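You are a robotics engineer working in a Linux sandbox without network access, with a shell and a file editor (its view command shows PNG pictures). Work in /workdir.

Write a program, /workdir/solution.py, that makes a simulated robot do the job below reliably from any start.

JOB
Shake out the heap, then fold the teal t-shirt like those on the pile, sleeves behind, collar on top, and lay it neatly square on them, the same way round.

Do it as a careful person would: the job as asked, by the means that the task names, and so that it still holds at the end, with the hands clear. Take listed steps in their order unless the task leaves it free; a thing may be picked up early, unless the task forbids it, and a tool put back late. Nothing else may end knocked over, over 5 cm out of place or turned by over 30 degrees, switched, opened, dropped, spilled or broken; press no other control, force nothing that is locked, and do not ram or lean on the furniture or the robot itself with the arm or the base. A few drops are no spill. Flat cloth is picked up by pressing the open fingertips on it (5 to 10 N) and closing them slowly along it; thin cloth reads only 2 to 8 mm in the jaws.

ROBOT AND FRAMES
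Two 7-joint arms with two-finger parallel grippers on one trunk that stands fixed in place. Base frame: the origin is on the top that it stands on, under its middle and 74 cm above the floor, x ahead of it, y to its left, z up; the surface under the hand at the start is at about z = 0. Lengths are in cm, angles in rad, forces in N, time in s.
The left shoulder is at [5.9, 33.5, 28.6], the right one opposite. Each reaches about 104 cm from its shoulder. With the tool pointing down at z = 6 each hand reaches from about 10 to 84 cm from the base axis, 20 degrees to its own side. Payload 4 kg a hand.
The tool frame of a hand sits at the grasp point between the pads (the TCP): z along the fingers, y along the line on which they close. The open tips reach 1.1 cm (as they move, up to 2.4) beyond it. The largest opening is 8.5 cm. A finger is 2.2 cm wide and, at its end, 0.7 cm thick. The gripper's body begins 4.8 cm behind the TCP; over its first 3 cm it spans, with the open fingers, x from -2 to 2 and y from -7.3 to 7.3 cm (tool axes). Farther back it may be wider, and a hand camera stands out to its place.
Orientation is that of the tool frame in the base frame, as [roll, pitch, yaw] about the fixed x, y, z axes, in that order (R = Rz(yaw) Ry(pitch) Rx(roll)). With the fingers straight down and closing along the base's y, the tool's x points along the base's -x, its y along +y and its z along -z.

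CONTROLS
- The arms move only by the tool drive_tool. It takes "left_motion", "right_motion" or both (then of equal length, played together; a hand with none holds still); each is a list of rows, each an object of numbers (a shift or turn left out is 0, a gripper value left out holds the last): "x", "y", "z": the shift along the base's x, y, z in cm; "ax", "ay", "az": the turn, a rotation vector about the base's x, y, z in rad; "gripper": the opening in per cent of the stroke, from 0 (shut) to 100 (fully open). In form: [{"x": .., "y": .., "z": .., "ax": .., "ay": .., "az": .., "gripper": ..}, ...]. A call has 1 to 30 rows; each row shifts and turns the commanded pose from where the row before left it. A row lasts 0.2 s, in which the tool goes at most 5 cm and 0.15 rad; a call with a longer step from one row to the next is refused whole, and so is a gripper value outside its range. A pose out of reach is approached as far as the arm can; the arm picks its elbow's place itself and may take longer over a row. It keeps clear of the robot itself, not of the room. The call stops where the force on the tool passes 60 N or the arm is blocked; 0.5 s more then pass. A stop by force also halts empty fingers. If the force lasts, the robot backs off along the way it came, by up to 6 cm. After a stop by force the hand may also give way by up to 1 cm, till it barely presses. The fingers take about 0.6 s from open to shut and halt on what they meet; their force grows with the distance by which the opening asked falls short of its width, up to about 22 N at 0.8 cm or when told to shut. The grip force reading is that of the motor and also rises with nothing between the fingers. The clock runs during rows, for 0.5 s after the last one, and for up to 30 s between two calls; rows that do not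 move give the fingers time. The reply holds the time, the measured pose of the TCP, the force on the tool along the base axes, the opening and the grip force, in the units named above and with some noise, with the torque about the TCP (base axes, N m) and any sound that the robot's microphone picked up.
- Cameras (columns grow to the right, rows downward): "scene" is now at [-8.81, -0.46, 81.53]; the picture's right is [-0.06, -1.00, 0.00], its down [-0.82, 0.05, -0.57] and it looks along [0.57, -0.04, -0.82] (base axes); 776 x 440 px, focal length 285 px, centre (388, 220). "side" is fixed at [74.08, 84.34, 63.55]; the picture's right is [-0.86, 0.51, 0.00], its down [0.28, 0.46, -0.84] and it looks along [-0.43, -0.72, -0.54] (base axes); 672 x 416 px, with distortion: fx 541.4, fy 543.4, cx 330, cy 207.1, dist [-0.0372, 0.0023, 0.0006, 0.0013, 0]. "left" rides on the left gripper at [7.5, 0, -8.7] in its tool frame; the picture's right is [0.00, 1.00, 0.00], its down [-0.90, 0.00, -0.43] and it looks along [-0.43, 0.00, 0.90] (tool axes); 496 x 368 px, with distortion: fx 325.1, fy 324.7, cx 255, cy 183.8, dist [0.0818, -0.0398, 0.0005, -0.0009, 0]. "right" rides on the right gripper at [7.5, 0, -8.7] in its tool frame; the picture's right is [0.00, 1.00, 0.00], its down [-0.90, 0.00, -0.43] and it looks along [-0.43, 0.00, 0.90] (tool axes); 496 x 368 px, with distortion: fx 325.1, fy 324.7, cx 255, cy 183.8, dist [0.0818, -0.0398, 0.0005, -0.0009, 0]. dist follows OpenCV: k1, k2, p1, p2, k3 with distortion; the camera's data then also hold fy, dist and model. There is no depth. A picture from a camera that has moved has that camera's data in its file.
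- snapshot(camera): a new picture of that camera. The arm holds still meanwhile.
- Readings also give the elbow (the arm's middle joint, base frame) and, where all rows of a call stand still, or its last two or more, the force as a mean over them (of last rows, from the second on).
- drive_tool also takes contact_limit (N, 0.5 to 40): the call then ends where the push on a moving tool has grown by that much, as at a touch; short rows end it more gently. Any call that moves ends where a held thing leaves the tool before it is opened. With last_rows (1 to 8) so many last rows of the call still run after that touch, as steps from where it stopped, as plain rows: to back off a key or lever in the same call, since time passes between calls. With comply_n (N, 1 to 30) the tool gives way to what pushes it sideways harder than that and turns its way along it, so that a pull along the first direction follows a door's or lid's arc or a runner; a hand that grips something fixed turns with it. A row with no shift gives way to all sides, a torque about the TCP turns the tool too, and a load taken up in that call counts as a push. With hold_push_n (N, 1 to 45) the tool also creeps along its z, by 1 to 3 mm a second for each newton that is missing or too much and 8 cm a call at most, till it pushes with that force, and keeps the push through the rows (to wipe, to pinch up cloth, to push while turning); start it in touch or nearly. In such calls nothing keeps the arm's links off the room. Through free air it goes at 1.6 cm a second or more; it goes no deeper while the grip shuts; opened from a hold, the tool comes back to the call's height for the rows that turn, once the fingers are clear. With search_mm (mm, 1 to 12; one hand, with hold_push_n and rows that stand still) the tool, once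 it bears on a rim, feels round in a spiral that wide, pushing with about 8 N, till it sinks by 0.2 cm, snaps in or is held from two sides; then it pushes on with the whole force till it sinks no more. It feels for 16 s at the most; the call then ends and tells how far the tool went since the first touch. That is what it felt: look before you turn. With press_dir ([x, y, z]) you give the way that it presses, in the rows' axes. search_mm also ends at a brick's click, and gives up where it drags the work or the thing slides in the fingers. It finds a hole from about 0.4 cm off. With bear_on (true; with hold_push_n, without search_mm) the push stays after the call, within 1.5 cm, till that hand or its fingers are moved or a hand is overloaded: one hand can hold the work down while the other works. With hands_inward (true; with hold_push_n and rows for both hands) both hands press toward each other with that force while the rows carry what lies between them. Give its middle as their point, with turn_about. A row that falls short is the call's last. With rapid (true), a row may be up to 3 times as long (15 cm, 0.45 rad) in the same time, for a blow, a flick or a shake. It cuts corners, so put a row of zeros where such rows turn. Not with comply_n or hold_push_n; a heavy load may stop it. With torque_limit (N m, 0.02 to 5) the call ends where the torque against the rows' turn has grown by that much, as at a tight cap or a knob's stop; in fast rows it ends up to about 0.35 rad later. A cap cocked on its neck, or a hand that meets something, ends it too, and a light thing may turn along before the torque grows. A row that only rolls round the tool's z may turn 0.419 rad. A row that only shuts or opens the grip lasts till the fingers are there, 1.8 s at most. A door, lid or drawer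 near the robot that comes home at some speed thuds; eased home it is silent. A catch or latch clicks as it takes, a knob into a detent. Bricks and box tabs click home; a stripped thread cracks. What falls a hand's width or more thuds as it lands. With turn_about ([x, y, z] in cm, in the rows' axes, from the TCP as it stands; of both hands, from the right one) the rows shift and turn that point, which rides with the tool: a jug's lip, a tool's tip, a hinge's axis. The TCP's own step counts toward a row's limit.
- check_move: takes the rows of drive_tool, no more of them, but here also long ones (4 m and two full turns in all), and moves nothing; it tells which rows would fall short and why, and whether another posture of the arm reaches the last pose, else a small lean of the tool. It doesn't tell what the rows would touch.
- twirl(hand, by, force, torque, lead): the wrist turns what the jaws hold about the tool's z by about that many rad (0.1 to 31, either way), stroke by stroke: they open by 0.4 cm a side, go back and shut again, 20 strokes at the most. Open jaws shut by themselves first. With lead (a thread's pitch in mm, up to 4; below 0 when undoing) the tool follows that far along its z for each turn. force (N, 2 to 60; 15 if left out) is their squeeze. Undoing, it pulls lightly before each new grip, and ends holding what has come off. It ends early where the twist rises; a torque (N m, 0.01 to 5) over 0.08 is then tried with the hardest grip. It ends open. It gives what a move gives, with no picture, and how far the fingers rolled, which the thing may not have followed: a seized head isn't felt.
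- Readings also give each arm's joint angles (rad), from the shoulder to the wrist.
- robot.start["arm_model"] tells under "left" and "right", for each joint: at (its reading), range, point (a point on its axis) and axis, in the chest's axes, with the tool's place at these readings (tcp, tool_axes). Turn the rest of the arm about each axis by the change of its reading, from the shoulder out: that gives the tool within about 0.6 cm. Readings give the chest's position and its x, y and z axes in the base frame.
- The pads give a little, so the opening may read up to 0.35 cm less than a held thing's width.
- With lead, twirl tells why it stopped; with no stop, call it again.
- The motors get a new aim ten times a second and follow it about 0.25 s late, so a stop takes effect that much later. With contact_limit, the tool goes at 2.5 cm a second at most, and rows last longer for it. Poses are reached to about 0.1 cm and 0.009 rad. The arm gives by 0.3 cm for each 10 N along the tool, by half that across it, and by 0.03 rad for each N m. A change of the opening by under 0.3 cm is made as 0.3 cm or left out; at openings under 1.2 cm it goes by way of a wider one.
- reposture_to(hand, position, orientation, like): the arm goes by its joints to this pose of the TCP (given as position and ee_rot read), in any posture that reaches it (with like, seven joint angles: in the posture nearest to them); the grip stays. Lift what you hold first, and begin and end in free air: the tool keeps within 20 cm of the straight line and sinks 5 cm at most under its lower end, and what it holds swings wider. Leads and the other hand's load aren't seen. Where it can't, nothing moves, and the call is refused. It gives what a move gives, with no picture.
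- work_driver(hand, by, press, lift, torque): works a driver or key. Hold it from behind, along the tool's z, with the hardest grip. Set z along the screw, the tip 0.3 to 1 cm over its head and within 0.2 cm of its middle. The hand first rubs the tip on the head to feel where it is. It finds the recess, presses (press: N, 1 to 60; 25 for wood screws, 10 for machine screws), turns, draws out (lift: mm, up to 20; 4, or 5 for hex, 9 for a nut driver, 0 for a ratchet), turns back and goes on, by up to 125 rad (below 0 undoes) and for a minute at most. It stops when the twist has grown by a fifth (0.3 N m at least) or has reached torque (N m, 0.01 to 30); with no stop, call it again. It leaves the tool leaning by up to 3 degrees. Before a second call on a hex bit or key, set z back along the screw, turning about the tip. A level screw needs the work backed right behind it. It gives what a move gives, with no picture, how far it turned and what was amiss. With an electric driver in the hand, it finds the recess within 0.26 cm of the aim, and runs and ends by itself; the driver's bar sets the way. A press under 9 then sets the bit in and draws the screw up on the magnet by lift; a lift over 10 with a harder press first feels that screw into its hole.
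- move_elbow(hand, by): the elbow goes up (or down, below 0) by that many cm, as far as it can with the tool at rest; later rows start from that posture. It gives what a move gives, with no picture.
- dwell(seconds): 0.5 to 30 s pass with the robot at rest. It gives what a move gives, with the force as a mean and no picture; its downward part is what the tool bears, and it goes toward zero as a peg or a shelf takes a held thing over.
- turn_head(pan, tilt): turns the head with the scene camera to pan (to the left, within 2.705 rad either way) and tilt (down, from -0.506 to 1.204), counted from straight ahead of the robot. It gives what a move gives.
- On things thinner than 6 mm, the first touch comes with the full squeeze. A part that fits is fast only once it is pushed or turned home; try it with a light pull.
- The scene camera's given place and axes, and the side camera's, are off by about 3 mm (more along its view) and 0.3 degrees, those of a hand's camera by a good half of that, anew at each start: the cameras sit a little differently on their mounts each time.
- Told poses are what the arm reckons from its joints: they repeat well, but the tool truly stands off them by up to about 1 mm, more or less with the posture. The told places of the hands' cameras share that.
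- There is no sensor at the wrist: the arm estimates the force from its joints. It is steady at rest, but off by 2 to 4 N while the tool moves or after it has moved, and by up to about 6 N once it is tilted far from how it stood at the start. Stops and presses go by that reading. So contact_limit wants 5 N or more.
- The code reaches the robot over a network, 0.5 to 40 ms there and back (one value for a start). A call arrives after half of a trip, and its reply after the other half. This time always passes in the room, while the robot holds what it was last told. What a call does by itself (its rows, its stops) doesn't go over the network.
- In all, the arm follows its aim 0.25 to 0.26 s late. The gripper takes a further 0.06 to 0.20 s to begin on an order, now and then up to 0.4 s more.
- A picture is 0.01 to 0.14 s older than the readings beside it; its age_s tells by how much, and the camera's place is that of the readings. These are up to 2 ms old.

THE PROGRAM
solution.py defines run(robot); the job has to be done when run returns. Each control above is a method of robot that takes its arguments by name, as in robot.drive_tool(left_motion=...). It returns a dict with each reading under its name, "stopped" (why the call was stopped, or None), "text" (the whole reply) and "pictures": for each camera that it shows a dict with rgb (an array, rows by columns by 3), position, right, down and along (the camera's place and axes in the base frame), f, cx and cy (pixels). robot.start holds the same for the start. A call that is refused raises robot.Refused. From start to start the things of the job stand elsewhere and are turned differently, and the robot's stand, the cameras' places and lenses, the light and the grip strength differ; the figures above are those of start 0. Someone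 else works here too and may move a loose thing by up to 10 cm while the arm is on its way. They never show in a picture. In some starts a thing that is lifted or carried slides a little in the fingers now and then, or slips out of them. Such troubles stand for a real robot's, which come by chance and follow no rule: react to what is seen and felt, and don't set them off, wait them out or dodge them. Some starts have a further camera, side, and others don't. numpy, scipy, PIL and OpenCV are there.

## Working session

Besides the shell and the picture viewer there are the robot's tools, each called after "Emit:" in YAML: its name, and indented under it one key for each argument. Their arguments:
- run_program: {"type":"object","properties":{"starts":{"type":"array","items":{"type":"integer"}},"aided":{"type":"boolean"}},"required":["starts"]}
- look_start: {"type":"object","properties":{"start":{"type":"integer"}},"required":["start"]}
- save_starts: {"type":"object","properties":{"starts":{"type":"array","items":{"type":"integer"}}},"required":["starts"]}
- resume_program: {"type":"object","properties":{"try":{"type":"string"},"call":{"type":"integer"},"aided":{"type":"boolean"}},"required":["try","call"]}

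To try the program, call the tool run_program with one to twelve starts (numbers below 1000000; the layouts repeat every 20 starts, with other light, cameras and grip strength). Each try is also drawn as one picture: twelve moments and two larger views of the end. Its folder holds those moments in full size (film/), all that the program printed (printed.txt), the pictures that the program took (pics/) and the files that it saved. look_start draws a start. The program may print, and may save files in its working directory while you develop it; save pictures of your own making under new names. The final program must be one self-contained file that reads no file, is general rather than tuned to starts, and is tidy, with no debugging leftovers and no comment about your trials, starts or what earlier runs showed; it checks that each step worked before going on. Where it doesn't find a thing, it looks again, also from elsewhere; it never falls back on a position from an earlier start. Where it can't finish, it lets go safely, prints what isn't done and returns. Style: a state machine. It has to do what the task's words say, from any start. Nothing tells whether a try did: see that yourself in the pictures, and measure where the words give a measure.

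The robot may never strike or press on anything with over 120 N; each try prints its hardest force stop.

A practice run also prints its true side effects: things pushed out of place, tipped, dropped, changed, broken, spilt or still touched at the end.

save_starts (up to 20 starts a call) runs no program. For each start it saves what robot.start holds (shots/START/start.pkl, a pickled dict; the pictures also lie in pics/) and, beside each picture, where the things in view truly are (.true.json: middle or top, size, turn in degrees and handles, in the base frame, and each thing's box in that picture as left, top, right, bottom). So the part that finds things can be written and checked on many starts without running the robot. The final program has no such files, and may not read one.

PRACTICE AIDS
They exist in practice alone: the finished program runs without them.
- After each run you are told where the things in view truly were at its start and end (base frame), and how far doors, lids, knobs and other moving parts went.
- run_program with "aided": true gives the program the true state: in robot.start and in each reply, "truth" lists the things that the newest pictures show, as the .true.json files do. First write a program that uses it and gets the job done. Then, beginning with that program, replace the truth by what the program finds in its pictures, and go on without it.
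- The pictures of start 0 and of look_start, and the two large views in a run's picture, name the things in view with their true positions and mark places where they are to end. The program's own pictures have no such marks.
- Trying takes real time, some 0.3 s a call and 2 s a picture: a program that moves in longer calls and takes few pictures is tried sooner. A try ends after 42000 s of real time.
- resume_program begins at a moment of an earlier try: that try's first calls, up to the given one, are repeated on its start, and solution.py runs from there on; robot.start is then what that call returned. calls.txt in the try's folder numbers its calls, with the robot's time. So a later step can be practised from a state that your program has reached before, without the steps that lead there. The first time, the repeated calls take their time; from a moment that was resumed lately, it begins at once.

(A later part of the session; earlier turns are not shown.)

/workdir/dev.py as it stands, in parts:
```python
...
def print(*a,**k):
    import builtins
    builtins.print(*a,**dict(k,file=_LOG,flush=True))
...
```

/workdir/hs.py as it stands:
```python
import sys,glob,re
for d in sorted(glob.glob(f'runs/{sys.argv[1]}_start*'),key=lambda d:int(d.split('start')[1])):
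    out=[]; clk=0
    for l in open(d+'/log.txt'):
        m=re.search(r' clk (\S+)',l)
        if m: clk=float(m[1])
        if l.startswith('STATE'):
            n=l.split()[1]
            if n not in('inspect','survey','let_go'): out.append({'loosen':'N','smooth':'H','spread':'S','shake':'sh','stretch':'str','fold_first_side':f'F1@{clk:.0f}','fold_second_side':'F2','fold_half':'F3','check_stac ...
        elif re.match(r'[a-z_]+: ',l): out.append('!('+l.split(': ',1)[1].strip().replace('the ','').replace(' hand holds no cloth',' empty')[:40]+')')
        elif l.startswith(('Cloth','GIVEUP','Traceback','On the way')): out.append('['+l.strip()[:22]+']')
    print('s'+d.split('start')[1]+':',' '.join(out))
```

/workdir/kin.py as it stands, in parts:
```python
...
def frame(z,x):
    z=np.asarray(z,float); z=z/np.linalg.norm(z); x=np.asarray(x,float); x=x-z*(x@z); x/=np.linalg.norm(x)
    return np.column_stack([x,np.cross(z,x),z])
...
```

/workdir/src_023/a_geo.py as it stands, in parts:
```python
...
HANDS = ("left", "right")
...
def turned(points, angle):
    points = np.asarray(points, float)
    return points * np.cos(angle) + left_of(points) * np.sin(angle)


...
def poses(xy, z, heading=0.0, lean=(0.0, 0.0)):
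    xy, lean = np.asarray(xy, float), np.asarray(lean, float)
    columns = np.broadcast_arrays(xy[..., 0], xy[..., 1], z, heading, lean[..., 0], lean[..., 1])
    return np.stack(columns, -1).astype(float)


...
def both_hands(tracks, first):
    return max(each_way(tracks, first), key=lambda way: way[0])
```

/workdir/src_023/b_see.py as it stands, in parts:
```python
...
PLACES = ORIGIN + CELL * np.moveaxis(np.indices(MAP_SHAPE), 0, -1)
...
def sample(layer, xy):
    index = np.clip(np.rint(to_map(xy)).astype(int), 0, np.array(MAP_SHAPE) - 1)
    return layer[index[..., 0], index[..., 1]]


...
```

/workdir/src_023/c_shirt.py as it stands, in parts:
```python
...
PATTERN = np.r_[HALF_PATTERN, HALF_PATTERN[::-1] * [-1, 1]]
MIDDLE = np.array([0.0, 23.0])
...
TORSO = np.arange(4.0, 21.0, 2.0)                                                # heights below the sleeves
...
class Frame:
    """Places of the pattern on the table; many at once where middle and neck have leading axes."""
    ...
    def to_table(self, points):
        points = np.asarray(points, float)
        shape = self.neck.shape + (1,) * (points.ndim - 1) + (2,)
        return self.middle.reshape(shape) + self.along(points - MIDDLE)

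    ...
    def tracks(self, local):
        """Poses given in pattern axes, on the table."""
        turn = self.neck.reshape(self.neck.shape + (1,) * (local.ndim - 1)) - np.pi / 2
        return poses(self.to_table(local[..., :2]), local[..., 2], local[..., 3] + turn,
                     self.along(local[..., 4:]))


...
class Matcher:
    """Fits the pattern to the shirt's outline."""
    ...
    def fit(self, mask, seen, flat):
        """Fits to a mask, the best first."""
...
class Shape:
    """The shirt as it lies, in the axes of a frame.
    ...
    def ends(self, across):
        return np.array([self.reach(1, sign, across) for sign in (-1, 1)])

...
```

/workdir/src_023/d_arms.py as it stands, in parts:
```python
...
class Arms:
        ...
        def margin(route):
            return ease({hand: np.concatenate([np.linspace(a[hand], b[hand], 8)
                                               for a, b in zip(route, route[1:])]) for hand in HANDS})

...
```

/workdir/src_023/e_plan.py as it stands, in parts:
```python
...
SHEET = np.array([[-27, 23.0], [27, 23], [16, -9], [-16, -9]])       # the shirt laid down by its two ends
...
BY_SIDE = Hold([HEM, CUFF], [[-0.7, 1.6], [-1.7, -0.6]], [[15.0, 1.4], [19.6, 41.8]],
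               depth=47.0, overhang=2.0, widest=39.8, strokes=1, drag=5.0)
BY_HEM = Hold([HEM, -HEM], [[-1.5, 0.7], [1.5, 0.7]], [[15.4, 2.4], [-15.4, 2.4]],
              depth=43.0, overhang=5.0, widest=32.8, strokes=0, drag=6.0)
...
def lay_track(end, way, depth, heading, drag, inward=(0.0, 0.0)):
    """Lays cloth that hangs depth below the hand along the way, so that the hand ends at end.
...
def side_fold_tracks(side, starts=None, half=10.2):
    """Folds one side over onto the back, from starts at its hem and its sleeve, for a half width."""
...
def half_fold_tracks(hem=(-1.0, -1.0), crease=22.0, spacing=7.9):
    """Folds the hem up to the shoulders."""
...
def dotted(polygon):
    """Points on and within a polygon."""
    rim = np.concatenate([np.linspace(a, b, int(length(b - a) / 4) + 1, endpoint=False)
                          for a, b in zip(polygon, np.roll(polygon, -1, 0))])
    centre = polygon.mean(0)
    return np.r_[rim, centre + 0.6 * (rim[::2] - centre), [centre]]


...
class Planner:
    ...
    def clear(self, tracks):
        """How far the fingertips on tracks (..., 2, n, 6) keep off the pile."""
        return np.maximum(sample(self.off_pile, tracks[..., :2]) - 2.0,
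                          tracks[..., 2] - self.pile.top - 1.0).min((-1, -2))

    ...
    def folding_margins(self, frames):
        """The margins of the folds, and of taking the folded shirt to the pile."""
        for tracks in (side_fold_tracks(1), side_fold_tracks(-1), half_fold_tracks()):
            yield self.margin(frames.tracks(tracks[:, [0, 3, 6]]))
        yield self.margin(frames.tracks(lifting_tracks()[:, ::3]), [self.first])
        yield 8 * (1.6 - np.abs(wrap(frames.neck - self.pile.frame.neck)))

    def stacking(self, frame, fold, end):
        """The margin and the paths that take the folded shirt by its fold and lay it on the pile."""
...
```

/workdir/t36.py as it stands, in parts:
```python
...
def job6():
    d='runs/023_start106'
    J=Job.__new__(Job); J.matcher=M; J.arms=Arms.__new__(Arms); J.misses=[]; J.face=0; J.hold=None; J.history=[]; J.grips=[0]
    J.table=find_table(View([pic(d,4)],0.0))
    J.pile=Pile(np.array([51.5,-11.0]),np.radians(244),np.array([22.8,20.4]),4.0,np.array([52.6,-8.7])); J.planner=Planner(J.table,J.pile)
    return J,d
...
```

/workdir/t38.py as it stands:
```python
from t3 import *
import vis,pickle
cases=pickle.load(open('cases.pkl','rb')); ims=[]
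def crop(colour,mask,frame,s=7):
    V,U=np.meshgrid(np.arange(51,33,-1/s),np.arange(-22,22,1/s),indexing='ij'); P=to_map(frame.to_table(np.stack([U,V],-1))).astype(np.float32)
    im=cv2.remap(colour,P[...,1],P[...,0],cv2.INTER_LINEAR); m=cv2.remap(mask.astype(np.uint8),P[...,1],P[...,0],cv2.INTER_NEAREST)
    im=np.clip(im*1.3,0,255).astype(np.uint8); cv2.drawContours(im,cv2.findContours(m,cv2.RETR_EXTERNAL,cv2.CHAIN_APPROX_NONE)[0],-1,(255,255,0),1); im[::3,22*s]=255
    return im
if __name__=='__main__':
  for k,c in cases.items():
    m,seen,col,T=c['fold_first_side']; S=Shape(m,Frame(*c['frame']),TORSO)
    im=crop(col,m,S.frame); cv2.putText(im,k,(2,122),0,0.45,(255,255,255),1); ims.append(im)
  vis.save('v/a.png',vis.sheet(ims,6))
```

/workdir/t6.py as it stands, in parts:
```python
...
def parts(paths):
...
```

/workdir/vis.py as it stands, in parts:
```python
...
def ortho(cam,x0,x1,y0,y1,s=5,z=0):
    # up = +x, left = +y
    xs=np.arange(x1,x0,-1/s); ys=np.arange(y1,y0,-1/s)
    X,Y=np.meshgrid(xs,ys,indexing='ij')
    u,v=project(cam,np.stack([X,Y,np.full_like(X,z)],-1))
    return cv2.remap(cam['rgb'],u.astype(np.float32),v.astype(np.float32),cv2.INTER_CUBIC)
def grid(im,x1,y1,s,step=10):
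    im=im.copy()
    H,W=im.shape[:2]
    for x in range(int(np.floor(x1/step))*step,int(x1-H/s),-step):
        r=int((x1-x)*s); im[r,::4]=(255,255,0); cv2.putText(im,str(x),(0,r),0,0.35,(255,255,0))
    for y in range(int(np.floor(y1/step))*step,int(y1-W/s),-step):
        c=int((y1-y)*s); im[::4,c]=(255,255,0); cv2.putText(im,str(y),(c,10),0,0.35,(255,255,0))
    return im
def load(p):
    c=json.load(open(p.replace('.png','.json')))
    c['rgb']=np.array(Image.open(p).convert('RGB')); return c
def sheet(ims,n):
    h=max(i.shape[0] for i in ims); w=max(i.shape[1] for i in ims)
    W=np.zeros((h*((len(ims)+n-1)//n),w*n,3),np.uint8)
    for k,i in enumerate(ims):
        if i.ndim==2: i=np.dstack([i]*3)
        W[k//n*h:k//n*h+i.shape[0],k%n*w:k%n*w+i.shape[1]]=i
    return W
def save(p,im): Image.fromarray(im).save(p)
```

View /workdir/v/a.png

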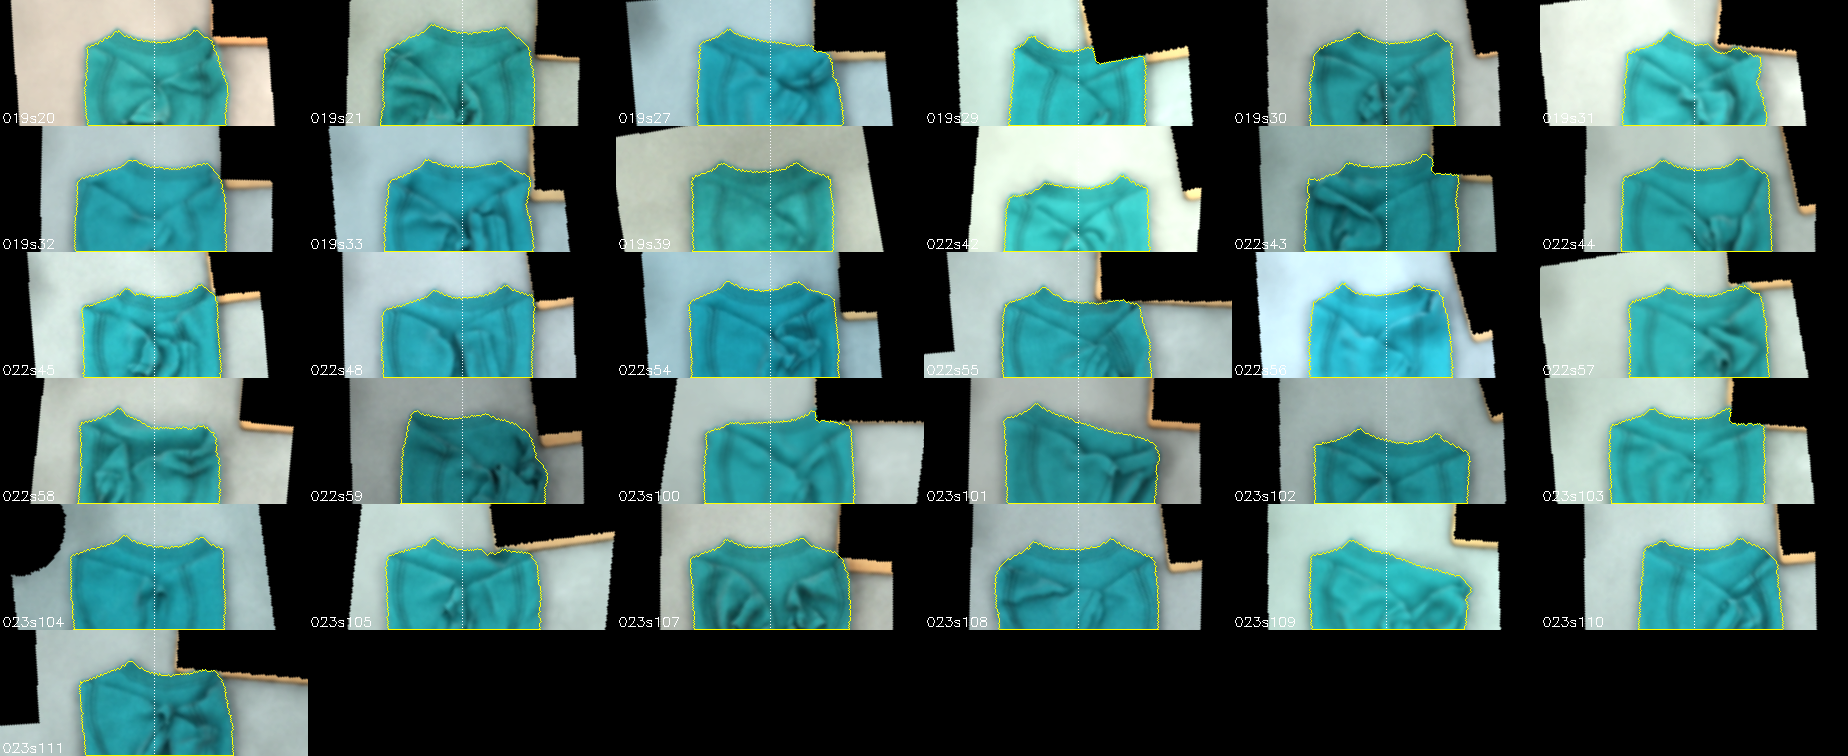

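```bash
cd /workdir && cat > t40.py <<'E'
from t38 import *
np.set_printoptions(precision=1,suppress=True,linewidth=190,floatmode='fixed')
M=Matcher(); ims=[]
for k,c in cases.items():
    out=[]
    for t in('inspect','fold_first_side'):
        m,seen,col,T=c[t]; S=Shape(m,M.fit(m,seen,True)[0].frame,TORSO)
        hem=np.median(S.ends([-13,-7,0,7,13])[0]); us=np.array([-11,-9,-7,7,9,11.]); top=S.ends(us)[1]
        cut=~sample(seen,S.frame.to_table(np.c_[us,top+0.7]))
        out.append(' '.join(f'{x:4.1f}{"*" if q else " "}' for x,q in zip(top-hem,cut))+f' d{(top[3:]-top[2::-1]).mean():5.1f}')
        if t=='inspect': im=crop(col,m,S.frame); cv2.putText(im,k,(2,122),0,0.45,(255,255,255),1); ims.append(im)
    print(k.ljust(7),' | '.join(out))
vis.save('v/a.png',vis.sheet(ims,6))
E
python3 t40.py
```

```text
015s14  44.1  44.5  44.9  46.4  45.3  44.4  d  0.9 | 44.6  45.1  45.4  46.3  45.4  44.7  d  0.4
015s15  44.8  45.6  46.5  47.8  46.7* 45.7* d  1.1 | 45.2  45.9  46.5  48.3  47.1  45.7* d  1.2
015s16  44.1  44.9  45.8  46.0  44.9  43.6  d -0.1 | 45.1  46.0  46.8  46.9  45.8  44.6  d -0.2
015s17  44.0  44.4  44.4  46.3  45.0  43.5  d  0.6 | 44.4  44.8  45.2  46.3  45.1  43.9  d  0.3
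015s2   44.9  45.3  45.7  45.5  45.0  44.4  d -0.3 | 45.1  45.7  46.0  45.6  45.2  44.7  d -0.4
015s3   45.1  45.7  46.5  45.5* 44.7  43.7  d -1.1 | 45.6  46.4  47.1  45.9* 45.7* 44.7  d -1.0
015s4   44.4  44.9  45.7  47.0  45.9  45.1  d  1.0 | 44.2  44.7  45.4  47.1  45.9  45.3  d  1.3
015s8   46.0  46.7  47.3  47.0  45.9  45.3  d -0.6 | 46.4  47.1  47.7  47.2  46.5  45.7  d -0.6
019s20  45.4  46.2  47.1  47.0  45.2  44.4  d -0.7 | 44.7  45.5  46.5  46.3  44.8  43.7  d -0.7
019s21  45.1  46.1  47.0  46.3  45.4  43.5* d -1.0 | 45.8  46.5  47.4  47.0  46.1  44.2* d -0.8
019s27  46.6  47.3  48.0  44.6  44.2  43.9  d -3.1 | 46.5  47.0  47.7  44.8  44.4  43.9  d -2.7
019s29  43.5  44.5  45.2  43.9* 43.7* 42.6  d -1.0 | 43.9* 44.0* 46.1  43.2* 43.5* 43.1  d -1.4
019s30  44.4  45.0  45.5  45.4  44.5  43.6  d -0.5 | 44.7  45.2  45.7  45.3  44.4  43.7  d -0.7
019s31  44.2  44.7  45.0  43.8  43.5  43.1  d -1.2 | 44.1  44.8  44.9  44.0  43.8  43.2  d -0.9
019s32  44.5  45.0  45.6  46.3  44.9  43.4  d -0.2 | 45.0  45.7  46.4  47.1  45.5  44.2* d -0.1
019s33  44.4  45.3  46.0  46.1  45.5  42.5* d -0.5 | 44.6  45.4  46.4  46.3  45.6  43.2* d -0.4
019s39  44.6  45.5  46.7  45.2  44.4  43.7  d -1.2 | 44.6  45.3  46.5  45.0  44.2  43.5  d -1.3
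022s42  42.5  43.3  44.1  45.2  44.5  43.7  d  1.2 | 43.7  44.5  45.5  46.6  45.8  45.0  d  1.2
022s43  44.6  44.6  44.1  45.5* 45.6* 45.0* d  1.0 | 44.4  44.3  43.9  45.0* 44.8* 44.7* d  0.6
022s44  44.5  45.1  46.2  47.6  46.4  45.4  d  1.2 | 44.3  44.9  46.0  47.5  46.2  45.1  d  1.2
022s45  43.8  44.3  44.8  47.2  45.7* 45.0  d  1.6 | 43.9  44.6  44.9  46.9  45.8* 44.9  d  1.4
022s48  43.6  44.2  44.8  47.2  46.7  45.5* d  2.3 | 43.6  44.2  44.6  47.1  46.6  45.1* d  2.2
022s54  46.1  47.1  48.0  46.7  46.6  44.5* d -1.1 | 46.0  47.0  47.9  47.0  46.7  44.3* d -1.0
022s55  44.1  44.6  45.1  44.1  43.2  42.3  d -1.4 | 44.6  45.1  46.0  44.6  43.8  42.7  d -1.6
022s56  45.3  46.3  47.1  46.9  46.3  45.4  d -0.0 | 45.0  46.0  46.9  46.8  46.1  45.1  d  0.1
022s57  44.5  45.2  45.8  45.8  44.9  44.2  d -0.2 | 44.5  45.2  45.8  46.0  45.1  44.2  d -0.1
022s58  45.0  45.7  46.4  43.1  42.7  42.6  d -2.9 | 45.4  46.1  46.6  43.9  43.6  43.2  d -2.5
022s59  44.7  45.2  46.1  45.1  44.2  42.8* d -1.3 | 45.5  46.0  46.9  46.1  45.2  43.5* d -1.2
023s100 44.9  45.1  45.3  46.0  44.9  44.1  d -0.1 | 45.8  46.2  46.7  47.1* 45.9  45.0  d -0.2
023s101 45.3  46.2  47.0  43.2  43.0  42.5  d -3.3 | 45.7  46.4  47.2  43.9  43.7  43.3  d -2.8
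023s102 45.6  46.3  47.1  46.9  46.2  45.2  d -0.2 | 45.7  46.2  47.2  46.9  46.1  45.1  d -0.3
023s103 46.6  47.1  48.1  46.1* 46.1* 45.7* d -1.3 | 46.2  46.9  47.7  46.2* 46.2* 45.4  d -1.0
023s104 44.5* 45.4  46.1  46.9  45.9  45.0  d  0.6 | 45.0  45.7  46.2  47.3  46.2  45.4  d  0.7
023s105 45.1  46.0  46.3  44.4  44.4  44.0  d -1.5 | 45.1  45.8  46.3  44.9  44.6  44.0  d -1.2
023s107 45.1  45.6  47.0  46.2  45.2  44.3* d -0.7 | 45.4  46.1  47.4  46.8  46.1  44.4* d -0.5
023s108 44.3  45.5  47.0  47.1  46.1  45.4  d  0.6 | 44.7  46.0  47.4  47.4  46.7  45.8  d  0.6
023s109 45.4  46.2  47.0  43.5  43.0  42.8  d -3.1 | 45.4  46.2  46.6  43.8  43.4  43.1  d -2.6
023s110 43.7  44.3  45.0  46.3  45.6  44.7  d  1.2 | 43.5  44.3  45.2  46.2  45.3  44.6  d  1.0
023s111 43.6  44.1  44.9  45.5  44.9  44.1  d  0.6 | 44.1  44.8  45.6  46.4* 45.3  44.5  d  0.5
```

```bash
cd /workdir && cat > t41.py <<'E'
from t36 import *
J,d=job6(); P=J.planner
def dense(polygon,least,step=10):
    mids=PLACES[::8,::8].reshape(-1,2); mids=mids[(mids[:,0]>8)&(mids[:,0]<55)&(np.abs(mids[:,1])<35)]; pts=dotted(polygon)-MIDDLE; out=[]
    for neck in np.radians(np.arange(0,360,step)):
        r=sample(P.room,mids[:,None]+turned(pts,neck-np.pi/2)); c=r.min(1); k=c>least; out.append(np.c_[mids[k],np.full(k.sum(),neck),c[k],(r[k]<0).mean(1)])
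    o=np.concatenate(out); return Frame(o[:,:2],o[:,2]),o[:,3],o[:,4]
def show(F,score,cols,n=6):
    seen=[]
    for i in np.argsort(-score):
        a=round(np.degrees(F.neck[i]))
        if any(abs((a-b+180)%360-180)<25 for b in seen): continue
        seen.append(a); print('  ',F.middle[i],a,'score',score[i].round(1),{k:float(v[i].round(2)) for k,v in cols.items()})
        if len(seen)>=n: break
def both(F,tracks):
    T=F.tracks(tracks); return P.margin(T)
if __name__=='__main__':
    F,c,sh=dense(SHEET,-12); print('sheets',len(c))
    tr=np.array([lay_track(MIDDLE+[s*26,0],np.array([0,1.]),33.,0.,5.,[-s,0]) for s in(-1,1)])[:,[0,2,3,4]]
    lay=both(F,tr); show(F,np.minimum(lay*10,0)+c,dict(lay=lay,room=c,out=sh))
    F,c,sh=dense(np.clip(PATTERN,[-23,0],[23,42]),-14); print('spreads',len(c))
    lift=both(F,poses(BY_HEM.points[:,None],[0.,12.]))
    for side in(1,-1):
        lay=both(F,BY_SIDE.tracks(side,39.8)[:,[0,2,3,4]]); print(' side',side); show(F,np.minimum(lay*10,0)+np.minimum(lift*10,0)+c,dict(lay=lay,lift=lift,room=c,out=sh),4)
    F,c,sh=dense(np.clip(PATTERN,[-22,0],[22,99])*[1,1.03]-[0,.5],-12,5); print('flats',len(c))
    lay=both(F,BY_HEM.tracks(1,32.8)[:,[0,2,3,4]]); fm=list(P.folding_margins(F)); cols=dict(lay=lay,room=c,out=sh,f1=fm[0],f2=fm[1],f3=fm[2],f4=fm[3],t=fm[4])
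    show(F,sum(np.minimum(10*m,0) for m in [lay]+fm)+c,cols,5)
    print(); show(F,sum(np.minimum(3*m,0) for m in [lay]+fm)+c,cols,3)
E
python3 t41.py
```

```text
sheets 15568
   [39. -1.] 290 score -2.3 {'lay': 0.51, 'room': -2.32, 'out': 0.14}
   [19. 19.] 160 score -2.6 {'lay': 0.16, 'room': -2.62, 'out': 0.17}
   [ 35. -29.] 350 score -3.2 {'lay': 0.78, 'room': -3.17, 'out': 0.27}
   [ 39. -15.] 60 score -3.7 {'lay': 0.29, 'room': -3.72, 'out': 0.29}
   [ 15. -33.] 210 score -4.3 {'lay': 0.26, 'room': -4.27, 'out': 0.1}
   [31. 33.] 20 score -4.6 {'lay': 0.6, 'room': -4.62, 'out': 0.19}
spreads 20796
 side 1
   [31. 11.] 220 score -1.8 {'lay': 2.2, 'lift': 6.61, 'room': -1.77, 'out': 0.15}
   [51. -9.] 60 score -4.6 {'lay': 3.58, 'lift': 4.87, 'room': -4.62, 'out': 0.35}
   [ 51. -13.] 310 score -4.8 {'lay': 5.65, 'lift': 5.27, 'room': -4.77, 'out': 0.41}
   [51. -9.] 340 score -5.7 {'lay': 5.29, 'lift': 1.99, 'room': -5.67, 'out': 0.39}
 side -1
   [31. 17.] 50 score -1.6 {'lay': 0.28, 'lift': 1.18, 'room': -1.62, 'out': 0.12}
   [ 51. -13.] 310 score -4.8 {'lay': 1.92, 'lift': 5.27, 'room': -4.77, 'out': 0.41}
   [ 47. -11.] 220 score -5.9 {'lay': 0.87, 'lift': 3.09, 'room': -5.92, 'out': 0.28}
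   [49. -7.] 20 score -6.7 {'lay': 1.79, 'lift': 4.96, 'room': -6.72, 'out': 0.31}
flats 35710
   [37. 11.] 45 score -11.1 {'lay': -0.42, 'room': -4.82, 'out': 0.28, 'f1': 1.32, 'f2': -0.2, 'f3': 1.94, 'f4': 1.22, 't': 10.15}
   [53. -9.] 345 score -48.3 {'lay': 1.42, 'room': -8.27, 'out': 0.48, 'f1': 0.22, 'f2': 0.08, 'f3': 4.26, 'f4': -4.0, 't': 1.77}
   [47.  3.] 10 score -50.6 {'lay': 0.47, 'room': -9.36, 'out': 0.4, 'f1': -0.12, 'f2': 5.72, 'f3': 0.22, 'f4': -4.0, 't': 5.26}
   [47. -5.] 85 score -57.3 {'lay': 0.08, 'room': -7.26, 'out': 0.27, 'f1': -0.88, 'f2': -0.13, 'f3': 0.12, 'f4': -4.0, 't': 9.87}
   [ 49. -13.] 320 score -101.9 {'lay': 1.62, 'room': -7.07, 'out': 0.41, 'f1': -2.32, 'f2': -0.41, 'f3': -1.03, 'f4': -4.0, 't': -1.72}

   [37. 11.] 45 score -6.7 {'lay': -0.42, 'room': -4.82, 'out': 0.28, 'f1': 1.32, 'f2': -0.2, 'f3': 1.94, 'f4': 1.22, 't': 10.15}
   [53. -9.] 345 score -20.3 {'lay': 1.42, 'room': -8.27, 'out': 0.48, 'f1': 0.22, 'f2': 0.08, 'f3': 4.26, 'f4': -4.0, 't': 1.77}
   [47.  3.] 10 score -21.7 {'lay': 0.47, 'room': -9.36, 'out': 0.4, 'f1': -0.12, 'f2': 5.72, 'f3': 0.22, 'f4': -4.0, 't': 5.26}
```

```bash
cd /workdir && python3 hs.py 022 2>/dev/null | grep -A1 46 | cut -c1-400; grep -E "^  lay|flat\?|STATE (spr|smo|loo|str)|first" runs/022_start46/log.txt | cut -c1-150 | tail -22; python3 - <<'E'
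import glob,pickle
from vis import *
ps=sorted(glob.glob('runs/022_start46/snap_*scene.pkl'),key=lambda p:int(p.split('snap_')[1][:3]))
a=pickle.load(open(ps[-1],'rb'))['pictures']['scene']
b=load('runs/023_start106/pics/250_scene.png')
save('v/a.png',sheet([grid(np.clip(ortho(c,-10,85,-45,60,7,0.5)*1.3,0,255).astype(np.uint8),85,60,7) for c in(a,b)],2))
E
```

```text
s46: sh sh str sh str !(an arm fell short of its goal) sh str !(left empty) str sh str S H [GIVEUP real time]
s48: sh sh str sh str N S H F1@286 F2 F3 stack CHECK@386
STATE stretch
  lay -5.6 [43.0, -9.0] 330.0
STATE stretch
  lay -5.2 [17.0, 11.0] 150.0
STATE stretch
STATE stretch
  lay -5.3 [45.0, -7.0] 330.0
STATE stretch
  lay -5.3 [43.0, -9.0] 330.0
STATE spread
  first r side -1 -2.3
  first r side 1 -5.9
  lay -2.3 [35.0, 13.0] 50.0
  flat? False w 32.8 hem 3.5 [43.1, 42.6, 41.4, 41.4] cr 2.9 m [2.2, -2.6, 0.7, -0.1, 11.4]
STATE smooth
  first r side 1 -5.1
  first r side -1 -61.9
  lay -5.1 [37.0, 11.0] 45.0
  flat? False w 32.1 hem 2.4 [41.7, 41.7, 40.2, 40.0] cr 0.4 m [1.4, -3.2, 1.4, -0.0, 11.6]
```

View /workdir/v/a.png

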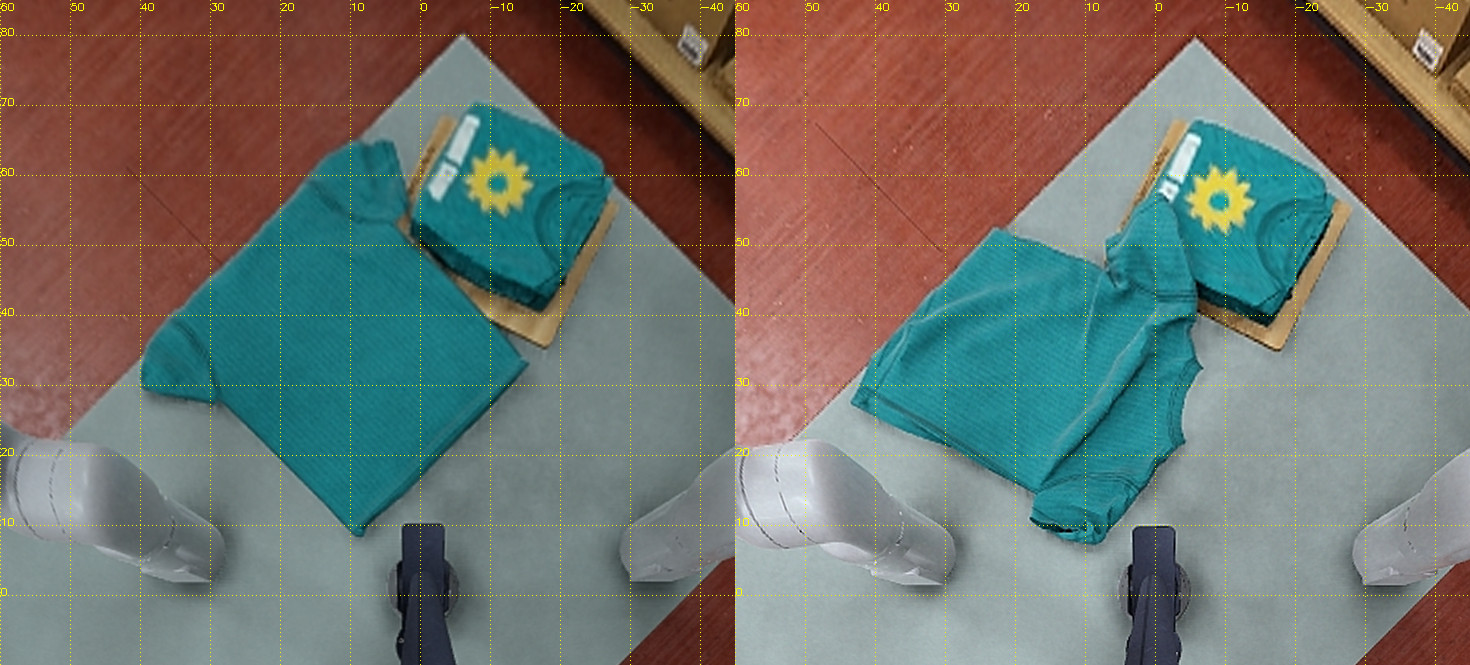

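```bash
cd /workdir && cat > t42.py <<'E'
from t36 import *
J,d=job6(); P=J.planner
for mid,deg in (([37,11],45),([38,11.5],45),([38,10],45),([36,11],40),([37,12],50),([35,11],45)):
    F=Frame(np.array(mid,float),np.radians(deg)); print(mid,deg,np.array(list(P.folding_margins(F))))
    for name,tr in (('f1',side_fold_tracks(1)),('f2',side_fold_tracks(-1)),('f3',half_fold_tracks())):
        T=F.tracks(tr); m,paths=max([both_hands(T,f) for f in HANDS],key=lambda w:w[0])
        if m<0.5: print('   ',name,round(m,1),'clear',P.clear(T).round(1),parts(paths),{h:p[0,:4] for h,p in paths.items()})
    m,paths=P.stacking(F,(22.,22.),19.5); print('    stack',round(m,1),parts(paths) if m<0 else '')
E
python3 t42.py
```

```text
[37, 11] 45 [ 1.3 -0.2  1.9  1.2 10.1]
    f2 -0.2 clear 10.8 {'lnear': [-0.0, 2.2, 6.1, 10.0, 13.3, 15.4, 15.6, 20.2, 21.5]} {'right': array([10.2,  7.4,  0. ,  0.8]), 'left': array([29.9, 35. ,  0. ,  0.8])}
    stack -0.6 {'arms': [1.4, 1.4, 1.4, 1.4, 1.4, 1.4, -0.4, 1.4, 1.4, 1.4, 1.4, 1.4, 1.4, 1.4]}
[38, 11.5] 45 [ 0.7  0.8  1.9  1.2 10.1]
    stack -0.6 {'arms': [1.4, 1.4, 1.4, 1.4, 1.4, 1.4, -0.4, 1.4, 1.4, 1.4, 1.4, 1.4, 1.4, 1.4]}
[38, 10] 45 [-0.   0.7  1.9  1.2 10.1]
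    stack -0.6 {'arms': [1.4, 1.4, 1.4, 1.4, 1.4, 1.4, -0.4, 1.4, 1.4, 1.4, 1.4, 1.4, 1.4, 1.4]}
[36, 11] 40 [-0.4  0.9  1.2  1.2  9.4]
    stack -0.6 {'arms': [1.4, 1.4, 1.4, 1.4, 1.4, 1.4, -0.4, 1.4, 1.4, 1.4, 1.4, 1.4, 1.4, 1.4]}
[37, 12] 50 [-0.3 -2.2  2.   1.2 10.8]
    f2 -2.2 clear 12.5 {'lnear': [-2.0, 0.4, 4.4, 8.5, 11.9, 14.0, 14.2, 18.9, 20.3]} {'right': array([10.6,  6.1,  0. ,  0.9]), 'left': array([27.9, 35.3,  0. ,  0.9])}
    stack -0.6 {'arms': [1.4, 1.4, 1.4, 1.4, 1.4, 1.4, -0.4, 1.4, 1.4, 1.4, 1.4, 1.4, 1.4, 1.4]}
[35, 11] 45 [ 1.4 -1.7  0.6  1.  10.1]
    f2 -2.2 clear 10.8 {'rmast': [0.2, 0.9, 2.5, 3.9, 5.6, 6.6, 6.7, 10.9, 12.4], 'lnear': [-2.0, 0.4, 4.3, 8.2, 11.5, 13.5, 13.7, 18.3, 19.7]} {'right': array([8.2, 7.4, 0. , 0.8]), 'left': array([27.9, 35. ,  0. ,  0.8])}
    stack -0.6 {'arms': [1.4, 1.4, 1.4, 1.4, 1.4, 1.4, -0.4, 1.4, 1.4, 1.4, 1.4, 1.4, 1.4, 1.4]}
```

```bash
cd /workdir && for f in runs/022_start*/log.txt runs/019_start*/log.txt; do case $f in *46*|*26*) continue;; esac; grep -E "^  lay|STATE (spr|smo|loo|str)|  first" $f | awk '/STATE/{s=substr($2,1,3);a=""} /first/{a=a" "$2$4":"$5} /lay/{print s,a,"->",$2,$3$4,$5}'; done | sort | awk '{k=$1" "$NF; n[k]++; if(n[k]<=4) print}' | cut -c1-70 | column -c 200; cat t33.py | head -30
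```

```text
from t6 import *
import pickle
P,pile=planner(6)
for mid,neck in (((37.3,10.9),45),((35,11),50),((36.5,12),47)):
    f=Frame(mid,np.radians(neck)); print('frame',mid,neck)
    for side in (1,-1):
        tr=f.tracks(side_fold_tracks(side)); print(' side',side,tr[:,[0,6],:2].round().tolist())
        for first in HANDS:
            m,paths=both_hands(tr,first); print('  ',first,round(m,1),parts(paths))bash: column: command not found
```

```bash
cd /workdir && for f in runs/022_start*/log.txt runs/019_start*/log.txt; do case $f in *46*|*26*) continue;; esac; grep -E "^  lay|STATE (spr|smo|loo|str)|  first" $f | awk '/STATE/{s=substr($2,1,3);a=""} /first/{a=a" "$2$4":"$5} /lay/{print s,a,"->",$2,$3$4,$5}'; done | sort | awk '{k=$1" "$NF; n[k]++; if(n[k]<=3) print}' | cut -c1-70 | paste - - - 
```

```text
loo  l-1:-14.9 l1:-1.6 -> -1.6 [37.0,-3.0] 135.0	loo  l1:-1.9 l-1:-7.6 -> -1.9 [39.0,-1.0] 135.0	loo  l1:-2.6 l-1:-7.2 -> -2.6 [39.0,-1.0] 135.0
loo  r1:-17.2 r-1:-2.0 -> -2.0 [39.0,3.0] 110.0	smo  l-1:-8.2 l1:-0.8 -> -0.8 [39.0,1.0] 135.0	smo  l1:-0.6 l-1:-17.0 -> -0.6 [39.0,3.0] 130.0
smo  l1:-1.0 l-1:-9.1 -> -1.0 [39.0,1.0] 130.0	smo  l1:-1.2 l-1:-8.2 -> -1.2 [39.0,1.0] 130.0	smo  l1:-1.4 l-1:-8.2 -> -1.4 [41.0,1.0] 135.0
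smo  l1:-1.6 l-1:-11.9 -> -1.6 [39.0,1.0] 135.0	spr  l-1:0.1 l1:-0.3 -> 0.1 [39.0,-1.0] 210.0	spr  l-1:0.4 l1:0.0 -> 0.4 [39.0,-1.0] 210.0
spr  l-1:0.7 l1:0.6 -> 0.7 [39.0,1.0] 210.0	spr  r-1:0.4 r1:-3.0 -> 0.4 [31.0,-7.0] 140.0	spr  r-1:0.7 r1:-4.4 -> 0.7 [39.0,3.0] 130.0
spr  r-1:0.8 r1:-5.8 -> 0.8 [41.0,3.0] 130.0	spr  r-1:0.9 r1:-3.2 -> 0.9 [39.0,3.0] 130.0	spr  r1:-1.7 r-1:0.7 -> -1.7 [33.0,-1.0] 160.0
spr  r1:-2.2 r-1:1.5 -> -2.2 [33.0,1.0] 160.0	spr  r1:-3.2 r-1:1.2 -> -3.2 [35.0,1.0] 150.0	str  -> -0.0 [33.0,13.0] 135.0
str  -> -0.0 [33.0,13.0] 135.0	str  -> -0.1 [33.0,13.0] 135.0	str  -> -0.6 [37.0,17.0] 120.0
str  -> -0.6 [37.0,17.0] 120.0	str  -> -0.6 [37.0,17.0] 120.0	
```

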